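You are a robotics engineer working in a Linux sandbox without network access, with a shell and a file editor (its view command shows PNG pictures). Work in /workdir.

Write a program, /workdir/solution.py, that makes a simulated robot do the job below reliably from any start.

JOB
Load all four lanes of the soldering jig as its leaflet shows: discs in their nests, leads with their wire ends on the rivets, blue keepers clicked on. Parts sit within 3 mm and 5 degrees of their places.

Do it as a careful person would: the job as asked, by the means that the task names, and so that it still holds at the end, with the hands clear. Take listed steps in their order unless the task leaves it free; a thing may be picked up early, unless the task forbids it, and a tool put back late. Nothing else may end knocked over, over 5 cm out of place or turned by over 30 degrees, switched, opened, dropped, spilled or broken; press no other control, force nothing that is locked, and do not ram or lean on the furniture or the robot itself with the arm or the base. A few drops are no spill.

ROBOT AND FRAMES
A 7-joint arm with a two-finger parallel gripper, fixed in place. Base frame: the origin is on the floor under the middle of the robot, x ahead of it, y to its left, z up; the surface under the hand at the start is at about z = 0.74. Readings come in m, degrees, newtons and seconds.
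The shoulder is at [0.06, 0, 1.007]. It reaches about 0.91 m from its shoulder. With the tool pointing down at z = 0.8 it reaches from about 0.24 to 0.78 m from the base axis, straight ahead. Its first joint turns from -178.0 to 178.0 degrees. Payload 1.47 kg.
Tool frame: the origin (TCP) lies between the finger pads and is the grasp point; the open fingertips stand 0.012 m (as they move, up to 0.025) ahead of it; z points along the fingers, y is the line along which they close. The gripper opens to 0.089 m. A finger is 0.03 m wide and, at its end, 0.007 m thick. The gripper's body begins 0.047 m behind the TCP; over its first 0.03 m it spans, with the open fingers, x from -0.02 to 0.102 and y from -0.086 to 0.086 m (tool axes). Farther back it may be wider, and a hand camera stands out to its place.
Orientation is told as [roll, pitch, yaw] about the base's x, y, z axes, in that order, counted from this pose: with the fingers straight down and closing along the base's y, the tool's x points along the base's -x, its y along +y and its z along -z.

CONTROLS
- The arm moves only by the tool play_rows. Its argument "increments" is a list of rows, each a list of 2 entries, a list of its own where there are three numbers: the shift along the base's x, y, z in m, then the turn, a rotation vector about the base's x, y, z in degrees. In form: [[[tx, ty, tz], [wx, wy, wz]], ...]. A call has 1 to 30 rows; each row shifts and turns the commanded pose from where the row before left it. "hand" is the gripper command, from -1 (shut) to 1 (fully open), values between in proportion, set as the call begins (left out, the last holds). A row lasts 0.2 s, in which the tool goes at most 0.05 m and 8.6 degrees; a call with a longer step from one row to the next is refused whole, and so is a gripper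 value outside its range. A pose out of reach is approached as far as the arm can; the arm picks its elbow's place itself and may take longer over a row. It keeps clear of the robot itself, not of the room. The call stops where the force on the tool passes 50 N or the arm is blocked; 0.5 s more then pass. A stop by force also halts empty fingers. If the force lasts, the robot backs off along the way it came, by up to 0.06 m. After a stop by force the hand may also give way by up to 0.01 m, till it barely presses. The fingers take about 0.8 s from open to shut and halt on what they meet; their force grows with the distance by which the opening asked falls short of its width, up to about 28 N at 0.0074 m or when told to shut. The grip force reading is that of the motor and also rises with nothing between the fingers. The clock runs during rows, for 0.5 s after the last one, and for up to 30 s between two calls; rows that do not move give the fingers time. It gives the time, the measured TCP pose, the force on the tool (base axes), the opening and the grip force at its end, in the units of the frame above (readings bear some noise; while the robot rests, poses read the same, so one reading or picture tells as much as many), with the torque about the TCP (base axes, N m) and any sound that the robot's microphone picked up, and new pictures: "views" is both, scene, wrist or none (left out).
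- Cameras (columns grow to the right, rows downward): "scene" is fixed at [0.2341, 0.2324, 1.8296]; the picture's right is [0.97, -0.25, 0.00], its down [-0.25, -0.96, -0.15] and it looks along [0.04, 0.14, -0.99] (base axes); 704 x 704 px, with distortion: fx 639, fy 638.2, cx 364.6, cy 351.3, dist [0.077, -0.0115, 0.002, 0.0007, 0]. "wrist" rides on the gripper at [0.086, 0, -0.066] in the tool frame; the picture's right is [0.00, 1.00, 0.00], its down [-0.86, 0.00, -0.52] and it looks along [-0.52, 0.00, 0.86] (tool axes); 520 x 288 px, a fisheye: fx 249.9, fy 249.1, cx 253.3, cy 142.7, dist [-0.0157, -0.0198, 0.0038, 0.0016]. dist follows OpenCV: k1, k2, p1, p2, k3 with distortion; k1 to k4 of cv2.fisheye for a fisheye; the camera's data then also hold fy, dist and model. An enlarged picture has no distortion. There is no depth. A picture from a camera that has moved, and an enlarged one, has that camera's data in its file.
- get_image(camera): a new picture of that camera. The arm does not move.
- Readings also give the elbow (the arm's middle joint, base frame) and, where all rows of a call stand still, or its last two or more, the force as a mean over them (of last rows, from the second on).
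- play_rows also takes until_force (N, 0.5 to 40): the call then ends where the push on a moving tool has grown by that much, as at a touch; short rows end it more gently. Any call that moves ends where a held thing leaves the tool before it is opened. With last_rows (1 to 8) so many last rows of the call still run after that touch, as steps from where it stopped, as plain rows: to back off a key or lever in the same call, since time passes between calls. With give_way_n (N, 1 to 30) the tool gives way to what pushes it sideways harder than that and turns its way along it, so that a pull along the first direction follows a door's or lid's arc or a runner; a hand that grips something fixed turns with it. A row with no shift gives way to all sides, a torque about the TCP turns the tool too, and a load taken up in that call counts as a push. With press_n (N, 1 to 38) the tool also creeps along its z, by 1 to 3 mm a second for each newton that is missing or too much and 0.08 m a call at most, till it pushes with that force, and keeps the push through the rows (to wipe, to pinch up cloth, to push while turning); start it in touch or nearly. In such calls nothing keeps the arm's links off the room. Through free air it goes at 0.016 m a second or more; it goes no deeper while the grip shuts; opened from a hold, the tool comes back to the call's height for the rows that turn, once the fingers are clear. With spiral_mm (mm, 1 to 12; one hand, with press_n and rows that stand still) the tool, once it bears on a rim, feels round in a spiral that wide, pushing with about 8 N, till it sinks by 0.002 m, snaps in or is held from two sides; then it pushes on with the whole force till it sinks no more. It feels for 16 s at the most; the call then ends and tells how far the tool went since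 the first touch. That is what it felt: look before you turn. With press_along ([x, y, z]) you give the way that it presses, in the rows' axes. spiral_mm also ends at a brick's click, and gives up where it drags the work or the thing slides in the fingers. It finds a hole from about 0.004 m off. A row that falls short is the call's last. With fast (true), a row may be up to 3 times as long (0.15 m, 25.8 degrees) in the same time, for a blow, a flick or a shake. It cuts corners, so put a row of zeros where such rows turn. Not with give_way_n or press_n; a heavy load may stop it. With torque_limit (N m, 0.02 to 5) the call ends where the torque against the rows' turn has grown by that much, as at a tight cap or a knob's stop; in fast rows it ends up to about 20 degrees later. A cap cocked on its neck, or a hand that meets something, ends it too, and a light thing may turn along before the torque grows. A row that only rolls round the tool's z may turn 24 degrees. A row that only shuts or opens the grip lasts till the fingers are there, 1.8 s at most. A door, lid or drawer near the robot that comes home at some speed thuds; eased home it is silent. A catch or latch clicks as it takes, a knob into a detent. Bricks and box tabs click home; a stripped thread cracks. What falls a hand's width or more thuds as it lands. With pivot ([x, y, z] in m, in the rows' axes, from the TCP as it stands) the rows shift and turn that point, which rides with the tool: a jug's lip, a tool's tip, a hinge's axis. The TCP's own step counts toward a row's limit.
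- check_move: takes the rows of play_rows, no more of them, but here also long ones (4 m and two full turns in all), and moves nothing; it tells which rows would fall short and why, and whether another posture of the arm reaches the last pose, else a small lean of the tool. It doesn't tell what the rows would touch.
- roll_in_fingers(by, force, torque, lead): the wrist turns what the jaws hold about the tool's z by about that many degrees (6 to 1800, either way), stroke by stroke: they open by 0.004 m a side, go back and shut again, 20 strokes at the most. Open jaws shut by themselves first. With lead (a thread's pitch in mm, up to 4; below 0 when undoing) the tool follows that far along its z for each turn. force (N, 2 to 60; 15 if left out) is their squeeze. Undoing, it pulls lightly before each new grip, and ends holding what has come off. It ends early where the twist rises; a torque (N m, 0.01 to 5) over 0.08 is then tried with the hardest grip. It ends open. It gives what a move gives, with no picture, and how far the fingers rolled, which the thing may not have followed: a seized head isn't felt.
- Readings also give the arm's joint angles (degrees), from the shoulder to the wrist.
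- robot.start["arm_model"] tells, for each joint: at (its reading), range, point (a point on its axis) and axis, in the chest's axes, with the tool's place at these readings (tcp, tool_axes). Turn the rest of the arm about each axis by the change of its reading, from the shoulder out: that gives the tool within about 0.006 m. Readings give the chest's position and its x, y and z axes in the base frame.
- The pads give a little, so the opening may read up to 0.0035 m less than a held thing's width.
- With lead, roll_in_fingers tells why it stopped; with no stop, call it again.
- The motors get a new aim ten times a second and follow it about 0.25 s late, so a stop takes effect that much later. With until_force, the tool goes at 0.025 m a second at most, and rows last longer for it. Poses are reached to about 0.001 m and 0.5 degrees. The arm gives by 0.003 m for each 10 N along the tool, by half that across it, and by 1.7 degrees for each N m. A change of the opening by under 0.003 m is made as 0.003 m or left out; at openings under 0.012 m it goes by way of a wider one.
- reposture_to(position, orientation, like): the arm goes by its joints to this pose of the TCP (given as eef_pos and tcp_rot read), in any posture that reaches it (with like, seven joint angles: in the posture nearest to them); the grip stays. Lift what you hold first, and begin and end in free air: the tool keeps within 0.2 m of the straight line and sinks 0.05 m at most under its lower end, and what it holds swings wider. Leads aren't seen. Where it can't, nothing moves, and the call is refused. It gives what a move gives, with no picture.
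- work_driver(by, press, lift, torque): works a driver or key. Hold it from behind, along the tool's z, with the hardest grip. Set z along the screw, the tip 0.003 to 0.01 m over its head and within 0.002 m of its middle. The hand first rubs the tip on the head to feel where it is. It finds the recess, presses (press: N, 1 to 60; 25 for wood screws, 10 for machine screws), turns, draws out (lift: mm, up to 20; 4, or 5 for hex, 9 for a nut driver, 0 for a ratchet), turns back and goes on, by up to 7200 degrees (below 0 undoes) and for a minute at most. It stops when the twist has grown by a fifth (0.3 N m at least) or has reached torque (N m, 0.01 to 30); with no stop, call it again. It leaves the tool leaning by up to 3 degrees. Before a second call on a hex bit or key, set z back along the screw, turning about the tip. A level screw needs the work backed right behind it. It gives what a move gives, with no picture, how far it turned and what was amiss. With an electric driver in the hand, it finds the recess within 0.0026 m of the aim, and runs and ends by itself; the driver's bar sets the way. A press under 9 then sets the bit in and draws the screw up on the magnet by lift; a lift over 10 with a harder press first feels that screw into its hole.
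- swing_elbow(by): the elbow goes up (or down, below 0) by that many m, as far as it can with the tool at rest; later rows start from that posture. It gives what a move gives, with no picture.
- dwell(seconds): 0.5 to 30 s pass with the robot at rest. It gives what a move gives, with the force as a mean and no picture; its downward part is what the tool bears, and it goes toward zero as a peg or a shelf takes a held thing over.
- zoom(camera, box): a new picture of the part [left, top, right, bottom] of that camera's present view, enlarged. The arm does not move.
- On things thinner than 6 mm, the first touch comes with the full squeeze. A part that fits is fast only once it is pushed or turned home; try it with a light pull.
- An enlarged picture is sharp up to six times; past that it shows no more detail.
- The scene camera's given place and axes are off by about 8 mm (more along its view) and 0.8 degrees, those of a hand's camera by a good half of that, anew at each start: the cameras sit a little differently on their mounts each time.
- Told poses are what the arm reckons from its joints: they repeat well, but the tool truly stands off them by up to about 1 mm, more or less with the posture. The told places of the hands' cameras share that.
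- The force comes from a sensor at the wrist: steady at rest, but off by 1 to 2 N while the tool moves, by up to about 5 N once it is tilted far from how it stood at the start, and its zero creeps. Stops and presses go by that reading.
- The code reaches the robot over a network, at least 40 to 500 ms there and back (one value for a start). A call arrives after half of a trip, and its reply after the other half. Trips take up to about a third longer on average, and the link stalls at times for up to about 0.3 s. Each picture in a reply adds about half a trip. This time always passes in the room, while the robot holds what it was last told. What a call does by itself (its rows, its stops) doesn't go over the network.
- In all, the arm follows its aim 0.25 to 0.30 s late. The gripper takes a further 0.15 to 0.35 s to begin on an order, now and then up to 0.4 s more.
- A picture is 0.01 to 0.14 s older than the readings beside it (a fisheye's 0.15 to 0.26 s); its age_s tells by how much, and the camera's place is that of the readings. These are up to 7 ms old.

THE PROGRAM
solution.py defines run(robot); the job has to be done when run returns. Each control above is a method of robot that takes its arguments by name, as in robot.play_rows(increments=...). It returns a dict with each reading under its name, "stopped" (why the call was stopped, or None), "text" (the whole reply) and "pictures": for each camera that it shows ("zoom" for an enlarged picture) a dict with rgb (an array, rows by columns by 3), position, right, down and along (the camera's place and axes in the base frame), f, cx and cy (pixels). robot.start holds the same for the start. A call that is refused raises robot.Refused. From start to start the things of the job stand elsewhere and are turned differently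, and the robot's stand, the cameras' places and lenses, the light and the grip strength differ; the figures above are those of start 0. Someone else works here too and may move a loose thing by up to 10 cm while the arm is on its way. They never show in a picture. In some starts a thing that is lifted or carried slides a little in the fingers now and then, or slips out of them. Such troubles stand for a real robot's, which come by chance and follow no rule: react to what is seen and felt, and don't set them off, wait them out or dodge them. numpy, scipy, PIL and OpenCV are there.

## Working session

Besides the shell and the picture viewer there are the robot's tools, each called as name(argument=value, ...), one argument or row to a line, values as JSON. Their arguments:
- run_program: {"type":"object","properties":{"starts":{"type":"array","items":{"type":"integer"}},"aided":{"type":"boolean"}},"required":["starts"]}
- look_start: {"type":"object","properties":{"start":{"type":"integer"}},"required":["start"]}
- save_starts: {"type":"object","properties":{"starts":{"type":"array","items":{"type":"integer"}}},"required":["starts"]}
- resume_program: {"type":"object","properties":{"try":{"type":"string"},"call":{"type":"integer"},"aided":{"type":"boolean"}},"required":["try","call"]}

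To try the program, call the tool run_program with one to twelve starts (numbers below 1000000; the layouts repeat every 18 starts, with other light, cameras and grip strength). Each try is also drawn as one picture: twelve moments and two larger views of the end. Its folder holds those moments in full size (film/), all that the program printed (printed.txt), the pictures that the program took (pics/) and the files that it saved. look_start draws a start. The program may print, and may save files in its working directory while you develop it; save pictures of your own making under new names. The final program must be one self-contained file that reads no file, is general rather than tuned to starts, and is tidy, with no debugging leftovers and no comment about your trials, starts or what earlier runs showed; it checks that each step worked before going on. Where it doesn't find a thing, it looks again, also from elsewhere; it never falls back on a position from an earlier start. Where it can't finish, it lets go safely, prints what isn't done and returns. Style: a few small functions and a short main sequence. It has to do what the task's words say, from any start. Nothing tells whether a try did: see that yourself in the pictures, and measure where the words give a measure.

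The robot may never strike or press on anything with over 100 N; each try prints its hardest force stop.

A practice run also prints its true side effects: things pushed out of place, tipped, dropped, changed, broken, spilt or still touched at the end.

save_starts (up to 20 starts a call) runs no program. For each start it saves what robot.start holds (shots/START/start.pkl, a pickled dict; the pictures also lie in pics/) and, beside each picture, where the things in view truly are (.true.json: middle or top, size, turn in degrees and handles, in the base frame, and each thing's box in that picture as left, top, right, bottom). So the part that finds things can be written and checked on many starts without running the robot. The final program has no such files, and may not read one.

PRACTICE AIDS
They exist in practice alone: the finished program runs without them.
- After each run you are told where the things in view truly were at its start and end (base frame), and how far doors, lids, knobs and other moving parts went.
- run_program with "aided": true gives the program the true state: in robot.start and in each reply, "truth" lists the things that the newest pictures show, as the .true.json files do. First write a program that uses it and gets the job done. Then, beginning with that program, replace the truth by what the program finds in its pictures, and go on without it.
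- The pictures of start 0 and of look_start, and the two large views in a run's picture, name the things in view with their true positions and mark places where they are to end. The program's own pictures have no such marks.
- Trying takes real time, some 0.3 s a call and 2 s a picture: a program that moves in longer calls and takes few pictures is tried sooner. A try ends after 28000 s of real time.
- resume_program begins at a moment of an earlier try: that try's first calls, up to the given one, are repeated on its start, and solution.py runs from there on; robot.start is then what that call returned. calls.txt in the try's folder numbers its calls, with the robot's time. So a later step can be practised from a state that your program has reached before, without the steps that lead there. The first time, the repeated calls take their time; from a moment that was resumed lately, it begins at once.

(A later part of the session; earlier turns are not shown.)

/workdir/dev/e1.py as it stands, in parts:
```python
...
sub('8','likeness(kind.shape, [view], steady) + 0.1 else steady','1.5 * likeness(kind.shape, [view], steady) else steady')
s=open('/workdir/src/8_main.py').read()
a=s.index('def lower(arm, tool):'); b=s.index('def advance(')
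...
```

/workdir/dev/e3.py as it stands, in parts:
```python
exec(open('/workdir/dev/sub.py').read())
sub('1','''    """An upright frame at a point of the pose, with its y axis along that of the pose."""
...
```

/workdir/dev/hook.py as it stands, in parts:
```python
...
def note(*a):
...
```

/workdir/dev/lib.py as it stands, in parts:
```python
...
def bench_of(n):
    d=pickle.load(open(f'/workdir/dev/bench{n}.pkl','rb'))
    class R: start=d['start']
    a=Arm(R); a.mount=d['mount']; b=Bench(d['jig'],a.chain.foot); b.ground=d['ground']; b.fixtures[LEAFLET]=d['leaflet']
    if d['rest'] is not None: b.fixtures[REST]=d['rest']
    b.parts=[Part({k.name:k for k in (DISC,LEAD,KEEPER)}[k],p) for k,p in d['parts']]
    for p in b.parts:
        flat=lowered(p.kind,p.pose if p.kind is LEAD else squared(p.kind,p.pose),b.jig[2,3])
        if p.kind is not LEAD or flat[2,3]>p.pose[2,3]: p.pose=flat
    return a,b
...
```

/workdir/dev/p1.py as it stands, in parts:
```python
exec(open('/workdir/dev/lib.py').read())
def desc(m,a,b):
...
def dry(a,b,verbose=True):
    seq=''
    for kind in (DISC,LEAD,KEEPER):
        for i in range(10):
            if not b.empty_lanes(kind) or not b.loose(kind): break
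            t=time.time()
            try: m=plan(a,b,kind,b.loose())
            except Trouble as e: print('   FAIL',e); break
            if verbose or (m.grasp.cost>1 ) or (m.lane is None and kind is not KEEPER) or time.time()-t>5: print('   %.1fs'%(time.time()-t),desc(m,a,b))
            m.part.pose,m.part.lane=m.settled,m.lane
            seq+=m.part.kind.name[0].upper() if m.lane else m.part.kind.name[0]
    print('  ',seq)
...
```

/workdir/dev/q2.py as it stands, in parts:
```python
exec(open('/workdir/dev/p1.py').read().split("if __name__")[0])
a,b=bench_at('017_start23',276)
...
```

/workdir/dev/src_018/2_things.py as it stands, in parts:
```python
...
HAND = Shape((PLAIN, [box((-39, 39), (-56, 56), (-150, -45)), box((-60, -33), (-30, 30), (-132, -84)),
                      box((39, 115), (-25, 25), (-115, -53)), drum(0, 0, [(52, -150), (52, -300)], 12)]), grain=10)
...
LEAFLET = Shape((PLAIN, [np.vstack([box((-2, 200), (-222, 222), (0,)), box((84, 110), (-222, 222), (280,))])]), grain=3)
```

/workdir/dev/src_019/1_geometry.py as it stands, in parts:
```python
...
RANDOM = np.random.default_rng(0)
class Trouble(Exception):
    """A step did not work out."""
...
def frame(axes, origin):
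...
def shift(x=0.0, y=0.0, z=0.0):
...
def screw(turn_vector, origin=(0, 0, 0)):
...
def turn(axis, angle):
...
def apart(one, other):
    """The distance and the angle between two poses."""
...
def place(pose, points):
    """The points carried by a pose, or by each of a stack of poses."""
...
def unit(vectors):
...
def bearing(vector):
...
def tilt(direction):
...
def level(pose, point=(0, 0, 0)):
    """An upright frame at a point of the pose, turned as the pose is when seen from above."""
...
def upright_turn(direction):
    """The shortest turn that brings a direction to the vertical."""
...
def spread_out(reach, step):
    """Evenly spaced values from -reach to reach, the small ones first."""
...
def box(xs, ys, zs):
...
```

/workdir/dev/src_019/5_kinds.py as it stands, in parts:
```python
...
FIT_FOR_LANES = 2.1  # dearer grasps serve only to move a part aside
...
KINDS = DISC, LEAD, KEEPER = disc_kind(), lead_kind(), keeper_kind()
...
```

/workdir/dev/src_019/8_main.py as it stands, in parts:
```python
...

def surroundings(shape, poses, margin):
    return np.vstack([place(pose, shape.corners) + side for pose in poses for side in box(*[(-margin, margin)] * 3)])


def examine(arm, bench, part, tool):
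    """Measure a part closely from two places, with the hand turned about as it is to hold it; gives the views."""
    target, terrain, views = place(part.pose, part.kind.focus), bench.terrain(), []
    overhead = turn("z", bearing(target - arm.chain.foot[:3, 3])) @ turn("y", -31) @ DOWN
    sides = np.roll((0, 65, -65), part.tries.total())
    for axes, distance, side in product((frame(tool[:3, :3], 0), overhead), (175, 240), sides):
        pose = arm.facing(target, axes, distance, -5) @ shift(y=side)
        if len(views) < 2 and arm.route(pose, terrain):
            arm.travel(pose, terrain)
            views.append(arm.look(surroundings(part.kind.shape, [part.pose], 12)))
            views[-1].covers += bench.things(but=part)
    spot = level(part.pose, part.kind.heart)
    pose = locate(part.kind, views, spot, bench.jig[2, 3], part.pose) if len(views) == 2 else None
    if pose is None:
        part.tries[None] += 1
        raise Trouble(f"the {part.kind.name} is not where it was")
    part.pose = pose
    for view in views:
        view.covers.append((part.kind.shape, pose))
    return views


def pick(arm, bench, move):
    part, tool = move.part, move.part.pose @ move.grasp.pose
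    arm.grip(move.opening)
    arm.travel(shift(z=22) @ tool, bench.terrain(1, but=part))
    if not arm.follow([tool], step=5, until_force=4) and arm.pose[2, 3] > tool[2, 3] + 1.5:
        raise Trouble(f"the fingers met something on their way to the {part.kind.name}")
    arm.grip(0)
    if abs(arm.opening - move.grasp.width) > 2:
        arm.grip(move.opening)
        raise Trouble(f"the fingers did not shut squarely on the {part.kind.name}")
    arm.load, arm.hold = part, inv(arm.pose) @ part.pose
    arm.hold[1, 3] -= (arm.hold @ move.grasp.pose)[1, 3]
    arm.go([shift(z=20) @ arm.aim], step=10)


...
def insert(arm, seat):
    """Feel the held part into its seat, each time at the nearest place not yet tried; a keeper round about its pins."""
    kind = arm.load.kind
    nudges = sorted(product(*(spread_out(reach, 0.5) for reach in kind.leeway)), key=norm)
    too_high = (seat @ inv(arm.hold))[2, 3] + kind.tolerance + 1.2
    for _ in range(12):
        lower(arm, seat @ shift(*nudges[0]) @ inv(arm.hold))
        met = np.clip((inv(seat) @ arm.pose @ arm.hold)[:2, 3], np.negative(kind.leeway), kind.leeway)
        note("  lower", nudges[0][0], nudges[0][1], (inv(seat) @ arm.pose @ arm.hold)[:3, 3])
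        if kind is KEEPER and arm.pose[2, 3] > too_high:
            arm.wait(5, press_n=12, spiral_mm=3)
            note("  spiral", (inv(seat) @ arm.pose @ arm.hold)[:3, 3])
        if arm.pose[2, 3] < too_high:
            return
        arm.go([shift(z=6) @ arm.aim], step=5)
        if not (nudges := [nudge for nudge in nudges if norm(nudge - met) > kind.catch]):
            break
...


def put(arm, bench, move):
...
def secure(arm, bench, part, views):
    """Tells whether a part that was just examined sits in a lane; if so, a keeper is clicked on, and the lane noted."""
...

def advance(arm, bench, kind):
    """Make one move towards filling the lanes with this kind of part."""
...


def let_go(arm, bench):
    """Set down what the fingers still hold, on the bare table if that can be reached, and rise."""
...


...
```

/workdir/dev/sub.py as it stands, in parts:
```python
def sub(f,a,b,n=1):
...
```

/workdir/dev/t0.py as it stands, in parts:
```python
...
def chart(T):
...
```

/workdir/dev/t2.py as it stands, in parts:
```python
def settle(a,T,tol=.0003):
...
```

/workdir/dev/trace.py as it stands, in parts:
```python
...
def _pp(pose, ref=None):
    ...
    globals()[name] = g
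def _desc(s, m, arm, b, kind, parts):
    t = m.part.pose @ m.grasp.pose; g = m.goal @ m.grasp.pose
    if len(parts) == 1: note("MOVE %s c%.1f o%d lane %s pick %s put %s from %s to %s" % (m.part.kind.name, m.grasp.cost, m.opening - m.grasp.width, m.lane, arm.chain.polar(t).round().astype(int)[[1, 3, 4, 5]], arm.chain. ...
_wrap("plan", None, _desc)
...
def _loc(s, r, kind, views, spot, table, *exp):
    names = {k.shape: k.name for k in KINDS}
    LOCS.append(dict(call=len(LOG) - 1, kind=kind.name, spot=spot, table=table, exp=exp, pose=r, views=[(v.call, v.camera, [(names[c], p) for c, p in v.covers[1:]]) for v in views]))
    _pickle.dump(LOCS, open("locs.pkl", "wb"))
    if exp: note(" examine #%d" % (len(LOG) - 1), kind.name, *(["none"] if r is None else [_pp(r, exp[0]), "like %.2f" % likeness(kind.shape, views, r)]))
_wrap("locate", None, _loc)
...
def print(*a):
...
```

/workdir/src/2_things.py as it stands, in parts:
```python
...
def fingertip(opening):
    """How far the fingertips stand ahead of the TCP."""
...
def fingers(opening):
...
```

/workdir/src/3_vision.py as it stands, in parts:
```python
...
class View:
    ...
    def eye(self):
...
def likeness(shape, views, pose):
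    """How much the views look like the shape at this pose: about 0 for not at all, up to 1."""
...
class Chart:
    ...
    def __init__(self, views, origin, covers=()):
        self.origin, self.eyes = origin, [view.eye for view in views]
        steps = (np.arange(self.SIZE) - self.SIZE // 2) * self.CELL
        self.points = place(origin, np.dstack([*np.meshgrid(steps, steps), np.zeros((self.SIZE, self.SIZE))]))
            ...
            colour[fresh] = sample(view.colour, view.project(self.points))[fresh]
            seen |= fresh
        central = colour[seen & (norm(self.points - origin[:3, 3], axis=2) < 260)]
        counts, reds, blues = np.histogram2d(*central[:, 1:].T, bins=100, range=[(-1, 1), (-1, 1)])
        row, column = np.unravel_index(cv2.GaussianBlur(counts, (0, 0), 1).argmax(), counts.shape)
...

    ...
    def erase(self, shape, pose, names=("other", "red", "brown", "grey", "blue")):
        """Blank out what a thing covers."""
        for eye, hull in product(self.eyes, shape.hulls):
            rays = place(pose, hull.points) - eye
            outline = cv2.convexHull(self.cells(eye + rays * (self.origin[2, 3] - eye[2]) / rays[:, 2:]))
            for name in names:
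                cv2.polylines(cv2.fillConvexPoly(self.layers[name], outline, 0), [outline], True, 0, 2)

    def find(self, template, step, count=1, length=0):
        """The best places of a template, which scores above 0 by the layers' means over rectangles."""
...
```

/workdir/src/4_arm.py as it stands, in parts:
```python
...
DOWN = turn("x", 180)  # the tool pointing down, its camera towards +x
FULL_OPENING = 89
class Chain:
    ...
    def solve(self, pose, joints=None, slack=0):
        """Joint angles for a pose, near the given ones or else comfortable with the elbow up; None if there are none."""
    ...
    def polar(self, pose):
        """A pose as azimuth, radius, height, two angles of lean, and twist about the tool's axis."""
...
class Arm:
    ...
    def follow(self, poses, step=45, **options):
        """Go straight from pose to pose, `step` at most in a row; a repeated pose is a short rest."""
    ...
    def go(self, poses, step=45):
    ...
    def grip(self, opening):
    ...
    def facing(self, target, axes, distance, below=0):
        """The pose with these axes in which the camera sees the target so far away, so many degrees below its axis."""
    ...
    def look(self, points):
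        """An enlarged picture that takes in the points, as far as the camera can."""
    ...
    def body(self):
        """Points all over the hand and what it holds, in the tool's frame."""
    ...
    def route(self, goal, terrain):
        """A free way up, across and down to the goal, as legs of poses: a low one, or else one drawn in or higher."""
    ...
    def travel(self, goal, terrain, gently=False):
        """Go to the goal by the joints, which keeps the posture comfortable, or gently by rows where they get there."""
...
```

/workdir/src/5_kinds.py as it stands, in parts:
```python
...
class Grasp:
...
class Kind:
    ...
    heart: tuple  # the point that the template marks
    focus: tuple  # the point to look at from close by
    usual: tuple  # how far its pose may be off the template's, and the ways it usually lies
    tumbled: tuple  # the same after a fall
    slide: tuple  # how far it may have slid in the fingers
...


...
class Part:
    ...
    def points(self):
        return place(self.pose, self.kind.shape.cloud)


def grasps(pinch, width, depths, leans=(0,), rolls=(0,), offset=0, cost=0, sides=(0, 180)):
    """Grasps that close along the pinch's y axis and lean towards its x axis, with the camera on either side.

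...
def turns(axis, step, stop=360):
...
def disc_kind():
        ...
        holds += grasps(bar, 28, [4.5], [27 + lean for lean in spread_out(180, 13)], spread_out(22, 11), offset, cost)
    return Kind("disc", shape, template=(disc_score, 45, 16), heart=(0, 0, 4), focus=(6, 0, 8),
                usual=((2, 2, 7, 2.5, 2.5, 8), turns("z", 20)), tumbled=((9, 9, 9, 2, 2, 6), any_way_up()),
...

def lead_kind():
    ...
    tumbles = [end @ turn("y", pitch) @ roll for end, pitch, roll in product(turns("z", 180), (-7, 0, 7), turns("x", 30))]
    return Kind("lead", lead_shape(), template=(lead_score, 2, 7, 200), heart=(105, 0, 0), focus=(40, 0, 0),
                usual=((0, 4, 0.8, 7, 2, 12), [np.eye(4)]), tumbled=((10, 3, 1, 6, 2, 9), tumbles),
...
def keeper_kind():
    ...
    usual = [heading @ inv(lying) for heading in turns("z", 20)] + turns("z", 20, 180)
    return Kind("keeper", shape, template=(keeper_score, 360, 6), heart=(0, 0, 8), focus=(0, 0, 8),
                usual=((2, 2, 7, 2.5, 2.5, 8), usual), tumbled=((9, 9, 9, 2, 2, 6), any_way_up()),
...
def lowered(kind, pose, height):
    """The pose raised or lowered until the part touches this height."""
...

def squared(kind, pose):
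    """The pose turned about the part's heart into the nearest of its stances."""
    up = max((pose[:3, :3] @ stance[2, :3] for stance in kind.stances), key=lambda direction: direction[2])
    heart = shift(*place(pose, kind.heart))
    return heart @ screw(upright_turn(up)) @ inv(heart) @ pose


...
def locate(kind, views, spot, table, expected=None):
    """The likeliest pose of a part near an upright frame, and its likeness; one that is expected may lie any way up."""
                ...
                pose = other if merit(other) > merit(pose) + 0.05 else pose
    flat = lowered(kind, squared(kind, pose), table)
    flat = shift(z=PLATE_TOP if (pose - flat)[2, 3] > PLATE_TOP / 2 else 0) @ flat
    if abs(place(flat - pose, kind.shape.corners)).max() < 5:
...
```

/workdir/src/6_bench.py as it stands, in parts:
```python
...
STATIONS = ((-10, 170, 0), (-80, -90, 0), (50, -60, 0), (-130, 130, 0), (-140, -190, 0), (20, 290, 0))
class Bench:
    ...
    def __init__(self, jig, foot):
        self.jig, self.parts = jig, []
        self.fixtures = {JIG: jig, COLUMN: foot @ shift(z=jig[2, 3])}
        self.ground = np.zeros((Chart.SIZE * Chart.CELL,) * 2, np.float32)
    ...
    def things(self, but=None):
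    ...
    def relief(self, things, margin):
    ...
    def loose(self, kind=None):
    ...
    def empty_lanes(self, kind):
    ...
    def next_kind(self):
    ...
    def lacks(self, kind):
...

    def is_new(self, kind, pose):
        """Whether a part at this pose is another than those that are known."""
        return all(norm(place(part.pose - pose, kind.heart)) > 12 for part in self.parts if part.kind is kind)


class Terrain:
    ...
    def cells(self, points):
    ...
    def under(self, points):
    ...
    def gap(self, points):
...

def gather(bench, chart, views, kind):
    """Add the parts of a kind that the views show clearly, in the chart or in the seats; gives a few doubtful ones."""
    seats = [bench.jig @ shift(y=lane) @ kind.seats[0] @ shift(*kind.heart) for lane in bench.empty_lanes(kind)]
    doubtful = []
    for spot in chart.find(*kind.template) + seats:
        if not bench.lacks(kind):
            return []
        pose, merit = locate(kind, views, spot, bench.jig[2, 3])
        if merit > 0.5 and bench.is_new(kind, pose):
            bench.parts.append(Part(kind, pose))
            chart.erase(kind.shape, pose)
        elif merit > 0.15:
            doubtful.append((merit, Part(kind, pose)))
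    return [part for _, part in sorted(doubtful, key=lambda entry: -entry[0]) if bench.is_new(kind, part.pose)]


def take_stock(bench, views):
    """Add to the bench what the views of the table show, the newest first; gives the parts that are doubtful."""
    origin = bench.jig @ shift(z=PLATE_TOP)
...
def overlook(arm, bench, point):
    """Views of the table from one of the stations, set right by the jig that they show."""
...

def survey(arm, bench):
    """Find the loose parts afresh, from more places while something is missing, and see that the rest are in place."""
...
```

```bash
cd /workdir; python3 - <<'EOF'
exec(open('/workdir/dev/sub.py').read())
sub('5','''    focus: tuple  # the point to look at from close by
''','''    focus: tuple  # the point to look at from close by
    clear: float  # a likeness that other things do not reach
''')
sub('5','focus=(6, 0, 8),','focus=(6, 0, 8), clear=0.5,')
sub('5','focus=(40, 0, 0),','focus=(40, 0, 0), clear=0.36,')
sub('5','focus=(0, 0, 8),','focus=(0, 0, 8), clear=0.38,')
sub('3','''        self.origin, self.eyes = origin, [view.eye for view in views]
''','''        self.origin, self.shares = origin, []
''')
sub('3','''            seen |= fresh
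''','''            seen |= fresh
            self.shares.append((view.eye, fresh))
''')
sub('3','''        for eye, hull in product(self.eyes, shape.hulls):
            rays = place(pose, hull.points) - eye
            outline = cv2.convexHull(self.cells(eye + rays * (self.origin[2, 3] - eye[2]) / rays[:, 2:]))
            for name in names:
                cv2.polylines(cv2.fillConvexPoly(self.layers[name], outline, 0), [outline], True, 0, 2)
''','''        for eye, share in self.shares:
            kept = np.ones(share.shape, np.uint8)
            for rays in (place(pose, hull.points) - eye for hull in shape.hulls):
                outline = cv2.convexHull(self.cells(eye + rays * (self.origin[2, 3] - eye[2]) / rays[:, 2:]))
                cv2.polylines(cv2.fillConvexPoly(kept, outline, 0), [outline], True, 0, 3)
            for name in names:
                self.layers[name] *= kept | ~share
''')
sub('6','''        self.jig, self.parts = jig, []
''','''        self.jig, self.parts, self.phantoms = jig, [], []  # phantoms: parts that a close look did not find
''')
sub('6','''    def is_new(self, kind, pose):
        """Whether a part at this pose is another than those that are known."""
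        return all(norm(place(part.pose - pose, kind.heart)) > 12 for part in self.parts if part.kind is kind)
''','''    def add(self, part):
        """Take in a part, unless it is known already; what it covers is no clutter."""
        if not any(map(part.matches, self.parts)):
            self.parts.append(part)
            self.ground[(self.relief([(part.kind.shape, part.pose)], 10).heights > 0) & (self.ground > 0)] = 0
''')
sub('5','''        return place(self.pose, self.kind.shape.cloud)
''','''        return place(self.pose, self.kind.shape.cloud)

    def matches(self, other):
        return self.kind is other.kind and norm(place(self.pose - other.pose, self.kind.heart)) < 12
''')
s=open('/workdir/src/6_bench.py').read()
a=s.index('def gather('); b=s.index('def take_stock(')
s=s[:a]+'''def gather(bench, chart, views, kind):
    """Add the parts of a kind that the views show clearly, in the chart or in the seats; gives the doubtful ones."""
    seats = [bench.jig @ shift(y=lane) @ kind.seats[0] @ shift(*kind.heart) for lane in bench.empty_lanes(kind)]
    doubtful = {}
    for spot in chart.find(*kind.template) + seats:
        if bench.lacks(kind):
            pose, merit = locate(kind, views, spot, bench.jig[2, 3])
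            part = Part(kind, pose)
            merit -= 0.2 * sum(map(part.matches, bench.phantoms))
            if merit > kind.clear:
                bench.add(part)
                chart.erase(kind.shape, pose)
            elif merit > 0.15 and not any(map(part.matches, [*bench.parts, *doubtful])):
                doubtful[part] = apart(pose, bench.jig)[0] / 2000 - merit
    return sorted(doubtful, key=doubtful.get)[:3]


'''+s[b:]
a=s.index('def survey(')
s=s[:a]+'''def surroundings(shape, poses, margin):
    return np.vstack([place(pose, shape.corners) + side for pose in poses for side in box(*[(-margin, margin)] * 3)])


def examine(arm, bench, part, grasp=None):
    """Measure a part closely from two places, with the hand turned as for a grasp if it can be; gives the views."""
    target, terrain, views = place(part.pose, part.kind.focus), bench.terrain(), []
    stands = [turn("z", bearing(target - arm.chain.foot[:3, 3])) @ turn("y", -lean) @ DOWN for lean in (31, 55)]
    stands = [frame((part.pose @ grasp.pose)[:3, :3], 0), *stands] if grasp else stands
    for axes, distance, side in product(stands, (175, 240), np.roll((0, 65, -65), part.tries)):
        pose = arm.facing(target, axes, distance, -5) @ shift(y=side)
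        if len(views) < 2 and terrain.gap(place(pose, arm.body())) > 20 and arm.route(pose, terrain):
            arm.travel(pose, terrain)
            views.append(arm.look(surroundings(part.kind.shape, [part.pose], 12)))
            views[-1].covers += bench.things(but=part)
    spot = level(part.pose, part.kind.heart)
    pose, merit = locate(part.kind, views, spot, bench.jig[2, 3], part.pose) if len(views) == 2 else (None, 0)
    if merit < part.kind.clear:
        part.tries += 1
        bench.phantoms.append(part)
        bench.parts = [other for other in bench.parts if other is not part]
        raise Trouble(f"the {part.kind.name} is not where it seemed to be")
    part.pose = pose
    for view in views:
        view.covers.append((part.kind.shape, pose))
    return views


def review(bench, views):
    """Keep the parts that the views show where they were, and in their lanes those that have the rest under them."""
    bench.parts = [part for part in bench.parts
                   if likeness(part.kind.shape, views, part.pose) > (0.3 if part.lane else part.kind.clear)]
    for kind, part in product(KINDS, bench.parts):
        if part.lane in bench.empty_lanes(kind) and KINDS.index(kind) < KINDS.index(part.kind):
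            part.lane = None


def survey(arm, bench):
    """See that the parts are where they were, and look for the others, from more places while some are missing."""
    arm.grip(FULL_OPENING)
    known, views = bench.loose() + bench.phantoms, overlook(arm, bench, STATIONS[0])
    for point in STATIONS[1:]:
        views = overlook(arm, bench, point) + views
        if point is STATIONS[1]:
            review(bench, views)
        for part in take_stock(bench, views):
            if bench.lacks(part.kind):
                with suppress(Trouble):
                    examine(arm, bench, part)
                    bench.add(part)
        if LEAFLET in bench.fixtures and not bench.lacks(LEAD) and not bench.lacks(bench.next_kind() or LEAD):
            break
    for part in bench.loose():
        part.tries = max(other.tries for other in [part, *known] if part.matches(other))
    if LEAFLET not in bench.fixtures:
        raise Trouble("the leaflet was not found")


'''
open('/workdir/src/6_bench.py','w').write(s)
EOF
cat > src/7_plan.py <<'EOF'
# ---------------------------------------------------------------- choosing the next move

# How far the fingers open beyond a part's width, and how far they keep from other things: roomy, or else tight.
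FITS = ((14, 4), (8, 1), (4, 0))


@dataclass
class Move:
    """A part to be taken to a lane, or else taken or rolled to a better place, where it will then settle."""
    part: Part
    grasp: Grasp
    opening: float
    goal: np.ndarray
    settled: np.ndarray
    lane: float = None


@lru_cache(maxsize=None)
def hand_cloud(width, opening, points="cloud"):
    return np.vstack([getattr(shape, points) for shape in (HAND, fingers(round(width)), fingers(round(opening)))])


class Planner:
    """Finds moves for one part, with a given play of the fingers and margin to other things."""

    def __init__(self, arm, bench, part, play, margin):
        self.chain, self.bench, self.part, self.play = arm.chain, bench, part, play
        self.terrain = bench.terrain(margin, but=part)
        self.others = [(other.kind.shape, other.pose) for other in bench.loose() if other is not part]

    def hand(self, pose, grasp, points="cloud"):
        return place(pose @ grasp.pose, hand_cloud(grasp.width, grasp.width + self.play, points))

    def allows(self, pose, grasp):
        """Whether the hand can come down on the part at this pose, and shut and open there."""
        tool = pose @ grasp.pose
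        return (tool[2, 2] < -0.4 and all(self.terrain.gap(self.hand(pose, grasp, p)) > 0.3 for p in ("corners", "cloud"))
                and abs(self.chain.polar(tool)[3]) < 35
                and all(self.chain.solve(shift(z=rise) @ tool, slack=3) is not None for rise in (0, 70)))

    def covered(self):
        """Whether a loose part lies on the part."""
        points = self.part.points
        return (self.bench.relief(self.others, 1).under(points) > points[:, 2] - self.terrain.table + 9).any()

    def cost(self, grasp):
        """What speaks against a grasp; the more often the part was tried, the more is left to chance."""
        camera_inward = -unit(self.part.pose[:2, 3] - self.chain.foot[:2, 3]) @ (self.part.pose @ grasp.pose)[:2, 0]
        return grasp.cost + camera_inward / 12 + max(self.part.tries - 1, 0) * RANDOM.random() / 2

    def to_lane(self):
        part, jig = self.part, self.bench.jig
        lanes = sorted(self.bench.empty_lanes(part.kind), key=lambda y: -abs(y - (inv(jig) @ part.pose)[1, 3]))
        seats = [(lane, jig @ shift(y=lane) @ seat) for lane, seat in product(lanes, part.kind.seats)]
        taken = self.bench.relief(self.others, 6)
        seats = [(lane, seat) for lane, seat in seats if not taken.under(place(seat, part.kind.shape.cloud)).any()]
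        for grasp in sorted((grasp for grasp in part.kind.grasps if grasp.cost < FIT_FOR_LANES), key=self.cost):
            if self.allows(part.pose, grasp):
                for lane, seat in sorted(seats, key=lambda item: abs(self.chain.polar(item[1] @ grasp.pose)[5]) > 90):
                    if self.allows(seat, grasp):
                        return Move(part, grasp, grasp.width + self.play, seat, seat, lane)

    def rolled_over(self):
        """A stroke of the shut fingertips across the grommet of a lead that lies upside down on the bare table."""
        part = self.part
        if part.kind is not LEAD or tilt(part.pose[:3, 2]) < 165 or part.pose[2, 3] > self.terrain.table + 12:
            return None
        for way, end in product((1, -1), (90, -90)):
            tool = level(part.pose) @ shift(3.5, -way * ROLL / 2, 10 + fingertip(0)) @ turn("z", end) @ DOWN
            stroke = Grasp(inv(part.pose) @ tool, 0, 0)
            poses = [shift(*level(part.pose)[:3, 1] * way * ROLL * share) @ part.pose for share in (0, 0.5, 1, 1.4, 2)]
            if (all(self.allows(pose, stroke) for pose in poses)
                    and not any(self.terrain.under(place(pose, LEAD.shape.cloud)).any() for pose in poses[:4])):
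                return Move(part, stroke, 0, poses[4], poses[3] @ turn("x", 180))

    def free_places(self, pose):
        """The places on the bare table for a pose that is given at a spot seen from the arm's foot; the best first."""
        poses, cloud = self.spots @ pose, self.part.kind.shape.cloud
        points = place(poses, cloud[::len(cloud) // 150])
        return poses[~self.floor.under(points.reshape(-1, 3)).reshape(len(poses), -1).any(1)]

    @cached_property
    def floor(self):
        return self.bench.terrain(14, but=self.part)

    @cached_property
    def spots(self):
        spots = np.array([self.chain.foot @ turn("z", azimuth) @ shift(radius, 0, self.floor.table)
                          for azimuth, radius in product(range(-165, 166, 3), range(400, 680, 25))])
        points = spots[:, :3, 3]
        costs = (norm(points - self.part.pose[:3, 3], axis=1) / 2 + RANDOM.uniform(0, 30, len(spots))
                 + abs(norm(points[:, :2] - self.chain.foot[:2, 3], axis=1) - 540))
        return np.array([spots[k] for k in costs.argsort() if not self.floor.under(points[[k]])])

    def releases(self, stance, grasps):
        """(grasp, pose) pairs for letting the part go so that it comes to rest in a stance; the best first."""
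        kind, found = self.part.kind, []
        slant = upright_turn(stance[:3, :3] @ self.part.pose[2, :3])
        for angle in {min(norm(slant), kind.tipping * share) for share in (0, 0.8, 1)}:
            pose = lowered(kind, screw(angle * unit(slant)) @ stance @ shift(*np.negative(kind.heart)), 0)
            for grasp in grasps:
                if (pose @ grasp.pose)[2, 2] < -0.4 and (lift := 0.5 - self.hand(pose, grasp, "corners")[:, 2].min()) < 7:
                    found.append((self.cost(grasp) + angle / 90 + max(lift, 0) / 2, grasp, shift(z=max(lift, 0)) @ pose))
        return [entry[1:] for entry in sorted(found, key=lambda entry: entry[0])]

    def aside(self, grasps):
        """A move to a free place where the part is easy to take again, in the best stance that can be managed."""
        part, takes = self.part, lru_cache(maxsize=None)(lambda grasp: self.allows(self.part.pose, grasp))
        grasps = [grasp for grasp in grasps if (part.pose @ grasp.pose)[2, 2] < -0.4]
        handy = [grasp for grasp in part.kind.grasps if grasp.cost < 0.7]
        for stance in part.kind.stances:
            for grasp, released in islice((pair for pair in self.releases(stance, grasps) if takes(pair[0])), 5):
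                def awkwardness(heading):
                    *_, sideways, inward, twist = self.chain.polar(self.spots[0] @ heading @ released @ grasp.pose)
                    return abs(sideways) + max(inward, 0) + abs(twist) / 20

                for heading in sorted(turns("z", 20), key=awkwardness)[:12]:
                    for goal in self.free_places(heading @ released)[:25]:
                        after = lowered(part.kind, righted(part.kind, goal, stance), self.floor.table)
                        if self.allows(goal, grasp) and (stance is not part.kind.stances[0]
                                                         or any(self.allows(after, again) for again in handy)):
                            return Move(part, grasp, grasp.width + self.play, goal, after)


def plan(arm, bench, kind, parts):
    """The next move towards filling the lanes with this kind: straight there, or else by way of a better place."""
    def planners(ranks):
        for part, sizes in sorted(product(ranks, FITS), key=lambda pair: (ranks[pair[0]] + pair[0].tries // 3,
                                                                          -pair[1][0], pair[0].tries)):
            if part.tries < 12 and not (planner := Planner(arm, bench, part, *sizes)).covered():
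                yield planner

    own = {part: 1 for part in parts if part.kind is kind}
    for planner in planners(own):
        if move := planner.to_lane():
            return move
    seats = bench.relief([(kind.shape, bench.jig @ shift(y=y) @ kind.seats[0]) for y in bench.empty_lanes(kind)], 20)
    fellows = bench.relief([(kind.shape, part.pose) for part in bench.loose(kind)], 30)
    ranks = {part: 2 for part in parts if fellows.under(part.points).any()}
    for planner in planners({**ranks, **own, **{part: 0 for part in parts if seats.under(part.points).any()}}):
        if move := planner.rolled_over() or planner.aside(planner.part.kind.grasps):
            return move
    return None


EOF
python3 - <<'EOF'
exec(open('/workdir/dev/sub.py').read())
sub('5','''def squared(kind, pose):
    """The pose turned about the part's heart into the nearest of its stances."""
    up = max((pose[:3, :3] @ stance[2, :3] for stance in kind.stances), key=lambda direction: direction[2])
    heart = shift(*place(pose, kind.heart))
    return heart @ screw(upright_turn(up)) @ inv(heart) @ pose
''','''def righted(kind, pose, stance):
    """The pose turned about the part's heart into a stance."""
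    heart = shift(*place(pose, kind.heart))
    return heart @ screw(upright_turn(pose[:3, :3] @ stance[2, :3])) @ inv(heart) @ pose
''')
sub('5','''    flat = lowered(kind, squared(kind, pose), table)
''','''    flat = lowered(kind, righted(kind, pose, max(kind.stances, key=lambda stance: stance[2] @ pose[2])), table)
''')
sub('8','''def surroundings(shape, poses, margin):
    return np.vstack([place(pose, shape.corners) + side for pose in poses for side in box(*[(-margin, margin)] * 3)])


''','')
s=open('/workdir/src/8_main.py').read()
a=s.index('def examine('); b=s.index('def pick(')
s=s[:a]+s[b:]
a=s.index('def advance('); b=s.index('def let_go(')
s=s[:a]+'''def roll_over(arm, bench, move):
    """Press on the grommet with the shut fingertips and draw them across it."""
    start, end = (pose @ move.grasp.pose for pose in (move.part.pose, move.goal))
    arm.grip(0)
    arm.travel(shift(z=12) @ start, bench.terrain(1))
    arm.follow([shift(z=-3) @ start], step=3, until_force=3)
    pressed = end @ inv(start) @ shift(z=-1) @ arm.aim
    note("  roll touch %.1f" % (arm.pose - start)[2, 3], arm.reading["ft_force"])
    arm.go([shift(z=-1) @ arm.aim, pressed], step=4)
    note("  roll end %.1f" % (arm.pose - start)[2, 3], arm.reading["ft_force"])
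    arm.go([shift(z=25) @ pressed], step=8)
    move.part.pose = move.settled


def advance(arm, bench, kind):
    """Make one move towards filling the lanes with this kind of part, after a close look at the part."""
    idea = plan(arm, bench, kind, bench.loose())
    part = idea.part if idea else min(bench.loose(kind), key=lambda part: part.tries, default=None)
    if part is None:
        raise Trouble(f"no loose {kind.name} was found")
    views = examine(arm, bench, part, idea and idea.grasp)
    if part.kind is kind and secure(arm, bench, part, views):
        return
    move = plan(arm, bench, kind, [part])
    part.tries += 1
    if not move:
        raise Trouble(f"the {part.kind.name} cannot be taken")
    if not move.opening:
        return roll_over(arm, bench, move)
    pick(arm, bench, move)
    put(arm, bench, move)
    if move.lane and not secure(arm, bench, part, examine(arm, bench, part, move.grasp)):
        raise Trouble(f"the {kind.name} does not sit in its place")


'''+s[b:]
open('/workdir/src/8_main.py','w').write(s)
sub('8','''    nudges = sorted(product(*(spread_out(reach, 0.5) for reach in kind.leeway)), key=norm)
''','''    low, high = np.array(kind.leeway)
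    nudges = sorted(product(*map(np.arange, low, high + 0.1, (0.5, 0.5))), key=lambda xy: norm(xy - (low + high) / 2))
''')
sub('8','np.negative(kind.leeway), kind.leeway)','low, high)')
sub('dev/trace.py','''def _desc(s, m, arm, b, kind, parts):
''','''def _desc(s, m, arm, b, kind, parts):
    if not m: return note("NO PLAN", kind.name, len(parts))
''')
sub('dev/trace.py','''lane %s pick %s put %s from %s to %s" % (m.part.kind.name, m.grasp.cost, m.opening - m.grasp.width, m.lane,''','''lane %s t%d>%d pick %s put %s from %s to %s" % (m.part.kind.name, m.grasp.cost, m.opening - m.grasp.width, m.lane, tilt(m.part.pose[:3, 2]), tilt(m.settled[:3, 2]),''')
sub('dev/trace.py','exp=exp, pose=r,','exp=exp, pose=r[0], merit=r[1],')
sub('dev/trace.py','''*(["none"] if r is None else [_pp(r, exp[0]), "like %.2f" % likeness(kind.shape, views, r)]))''','''_pp(r[0], exp[0]), "tilt %d like %.2f" % (tilt(r[0][:3, 2]), r[1]))''')
sub('dev/p1.py','''            try: m=plan(a,b,kind,b.loose())
            except Trouble as e: print('   FAIL',e); break
''','''            m=plan(a,b,kind,b.loose())
            if not m: print('   FAIL',kind.name); break
''')
sub('dev/p1.py',"m.part.pose,m.part.lane=m.settled,m.lane","m.part.pose,m.part.lane=m.settled,m.lane; m.part.tries+=1")
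sub('dev/lib.py',"p.pose if p.kind is LEAD else squared(p.kind,p.pose)","p.pose if p.kind is LEAD else righted(p.kind,p.pose,max(p.kind.stances,key=lambda s:s[2]@p.pose[2]))")
EOF
export OMP_NUM_THREADS=1 OPENBLAS_NUM_THREADS=1; time (python3 dev/p1.py q 0 1 2 3 4 5 6 7 8 > /tmp/a.txt & python3 dev/p1.py q 9 10 11 12 13 14 15 16 17 >/tmp/b.txt; wait); cat /tmp/a.txt /tmp/b.txt
```

```text
0
   1.4s keeper5 c5.1 o14 lane None pick [ 730    4  -14 -165] put [510   0 -47   0] at [ -71 -184] tilt 0
   DDDDLLLLkKkKkKkK
1
   1.5s disc11 c2.6 o14 lane None pick [782 -10 -23 155] put [ 547    9  -23 -159] at [ -93 -254] tilt 0
   1.7s keeper4 c3.6 o14 lane None pick [705   1 -60   1] put [566   0   8   0] at [-127 -271] tilt 0
   DDDdDLLLLkKkKkKkK
2
   1.6s lead2 c1.5 o14 lane None pick [551  -6   3   4] put [612   0  -1  19] at [ 113 -203] tilt 1
   0.6s lead3 c2.5 o14 lane None pick [675  -1   0 151] put [472   0   1   0] at [ -66 -174] tilt 1
   0.7s keeper5 c3.0 o13 lane None pick [ 273    0    0 -168] put [525   0   0  10] at [ -30 -166] tilt 89
   DDDDLLlLlLkKkkKkKkK
3
   0.6s lead3 c2.5 o14 lane None pick [560  -4  -1 174] put [497   0   1   0] at [ 74 281] tilt 1
   1.2s keeper6 c1.2 o14 lane None pick [410   0   0 -16] put [506   0   0   0] at [  19 -218] tilt 89
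   0.8s keeper6 c3.9 o14 lane None pick [516   0 -45   0] put [ 536    6  -16 -159] at [  33 -228] tilt 0
   DDDDLLLlLkKkKkkKkK
4
   0.1s disc9 c1.2 o14 lane 26 pick [262   8  26 -17] put [561  -2 -27 177] at [85 26] tilt 0
   0.1s lead2 c1.2 o14 lane 78 pick [485   8  -3 -29] put [397   0   0 -12] at [-185   78] tilt 0
   DDDDLLLLkKkKkKkK
5
   0.5s disc9 c4.8 o14 lane None pick [ 663   26  -15 -119] put [548   0 -30 180] at [ 134 -297] tilt 0
   4.1s lead2 c3.5 o4 lane None pick [511  -3  -3  57] put [627  -8 -12  63] at [ 150 -135] tilt 1
   3.3s lead0 c2.8 o14 lane None pick [731   2  -9 -75] put [425   9  -4 -21] at [-105 -179] tilt 1
   3.0s lead3 c5.4 o14 lane None pick [795 -15 -23 -68] put [400   5 -27 -25] at [-128 -189] tilt 1
   0.8s keeper5 c3.3 o14 lane None pick [ 499  -11   10 -131] put [529   0 -15   0] at [  85 -164] tilt 89
   0.4s keeper5 c3.9 o14 lane None pick [516   0 -45   0] put [ 511    6  -16 -159] at [  78 -166] tilt 0
   DDDdDlLLlLlLkKkkKkKkK
6
   0.4s disc10 c2.2 o14 lane None pick [737  27 -10  90] put [585  -2 -29  17] at [ -23 -144] tilt 0
   0.5s lead2 c4.5 o14 lane None pick [593 -10   0 170] put [588  11  -9 -45] at [-160  392] tilt 1
   0.9s keeper5 c3.0 o14 lane None pick [ 730    5  -14 -162] put [ 541    5  -14 -160] at [ -73 -193] tilt 89
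   DDDdDLLLlLkKkkKkKkK
7
   0.3s disc9 c1.2 o14 lane 78 pick [442  -4  27   9] put [510  -2 -27 176] at [84 78] tilt 0
   0.5s disc8 c1.3 o14 lane None pick [672   1   1 149] put [571   0  -1   0] at [ 101 -152] tilt 0
   0.3s keeper7 c5.1 o14 lane None pick [386  -2 -15 172] put [535   0 -47   0] at [  32 -278] tilt 0
   DDDdDLLLLkKkKkKkK
8
   0.7s disc9 c2.6 o14 lane None pick [ 756    4  -25 -170] put [ 522    9  -23 -159] at [-106 -217] tilt 0
   0.4s disc11 c1.3 o14 lane None pick [ 648    0    1 -150] put [571   0  -1   0] at [ -91 -161] tilt 0
   0.5s lead3 c5.6 o14 lane None pick [721 -20  -4 -30] put [479  -7 -18  24] at [-195 -176] tilt 1
   DDdDdDLLLlLkKkKkKkK
9
   0.5s lead3 c0.1 o14 lane None pick [545   8   0  12] put [531  -1   1  42] at [-153 -257] tilt 1
   0.4s disc9 c2.2 o14 lane None pick [711 -27 -10 -90] put [585   2 -29 -17] at [ -42 -254] tilt 0
   0.8s keeper4 c4.8 o14 lane None pick [473   0   0  93] put [535   0 -62   0] at [ -48 -191] tilt 0
   DDDldDLLLLkKkKkKkK
10
   0.1s disc10 c1.9 o14 lane -78 pick [ 434    6  -13 -156] put [ 569    2  -14 -173] at [ 85 -78] tilt 0
   0.0s lead3 c1.1 o14 lane 78 pick [449  -1  -4 156] put [338   0   0 -14] at [-185   78] tilt 0
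   0.4s keeper7 c1.2 o14 lane None pick [385   0   0   1] put [506   0   0   0] at [  35 -196] tilt 89
   0.4s keeper7 c3.9 o14 lane None pick [516   0 -45   0] put [ 511    6  -16 -159] at [  27 -193] tilt 0
   DDDDLLLLKkKkKkkK
11
   0.1s disc10 c1.3 o14 lane -26 pick [664   1   1 148] put [640   0  -1  -6] at [ 85 -26] tilt 0
   DDDDLLLLkKkKkKkK
12
   0.7s lead3 c2.0 o14 lane None pick [428  -8  -2   8] put [545   1  -1  20] at [  80 -259] tilt 1
   1.2s keeper5 c1.2 o14 lane None pick [ 621    0    0 -166] put [506   0   0   0] at [ 68 148] tilt 89
   0.6s keeper5 c1.2 o14 lane None pick [506   0   0   0] put [531   0   0   0] at [ 93 151] tilt 89
   0.6s keeper5 c3.9 o14 lane None pick [547   0 -30   0] put [555   0 -32 180] at [110 152] tilt 0
   DDDDLLLlLkKkkKkKkkK
13
   0.1s disc11 c1.2 o14 lane -26 pick [480  -3  27   7] put [ 564    4  -27 -172] at [ 84 -26] tilt 0
   1.1s keeper4 c4.5 o13 lane None pick [ 647    0    0 -122] put [556   0   0 -10] at [  42 -172] tilt 89
   DDDDLLLLkkKkKkKkK
14
   0.5s disc11 c1.9 o14 lane None pick [745  -7 -10 145] put [576   0  12   0] at [   7 -161] tilt 0
   DDDdDLLLLkKkKkKkK
15
   0.1s disc9 c1.3 o14 lane 26 pick [685   0   1 168] put [690   0  -1   7] at [85 25] tilt 0
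   0.9s keeper5 c3.9 o14 lane None pick [773  12 -28  23] put [ 555    0  -32 -180] at [ -98 -210] tilt 0
   0.7s keeper6 c4.2 o14 lane None pick [765   6 -45   7] put [ 531    6  -16 -159] at [-104 -172] tilt 0
   0.5s keeper7 c3.0 o13 lane None pick [748  -8 -13 -32] put [544   3 -15  10] at [-122 -204] tilt 89
   DDDDLLLLkKkKkKkkK
16
   0.3s disc8 c3.0 o14 lane None pick [729  21 -27  74] put [555  -2 -34  33] at [  -5 -218] tilt 0
   0.1s lead3 c2.0 o4 lane 78 pick [530   2  -3 150] put [520   0   0 -14] at [-185   77] tilt 0
   DDDdDLLLLkKkKkKkK
17
   0.1s lead0 c1.6 o14 lane -78 pick [731 -12  -7 -54] put [530  -1 -15  -2] at [-185  -78] tilt 0
   DDDDLLLLKkKkKkK
real	1m12.116s
user	1m51.812s
sys	0m2.250s
```

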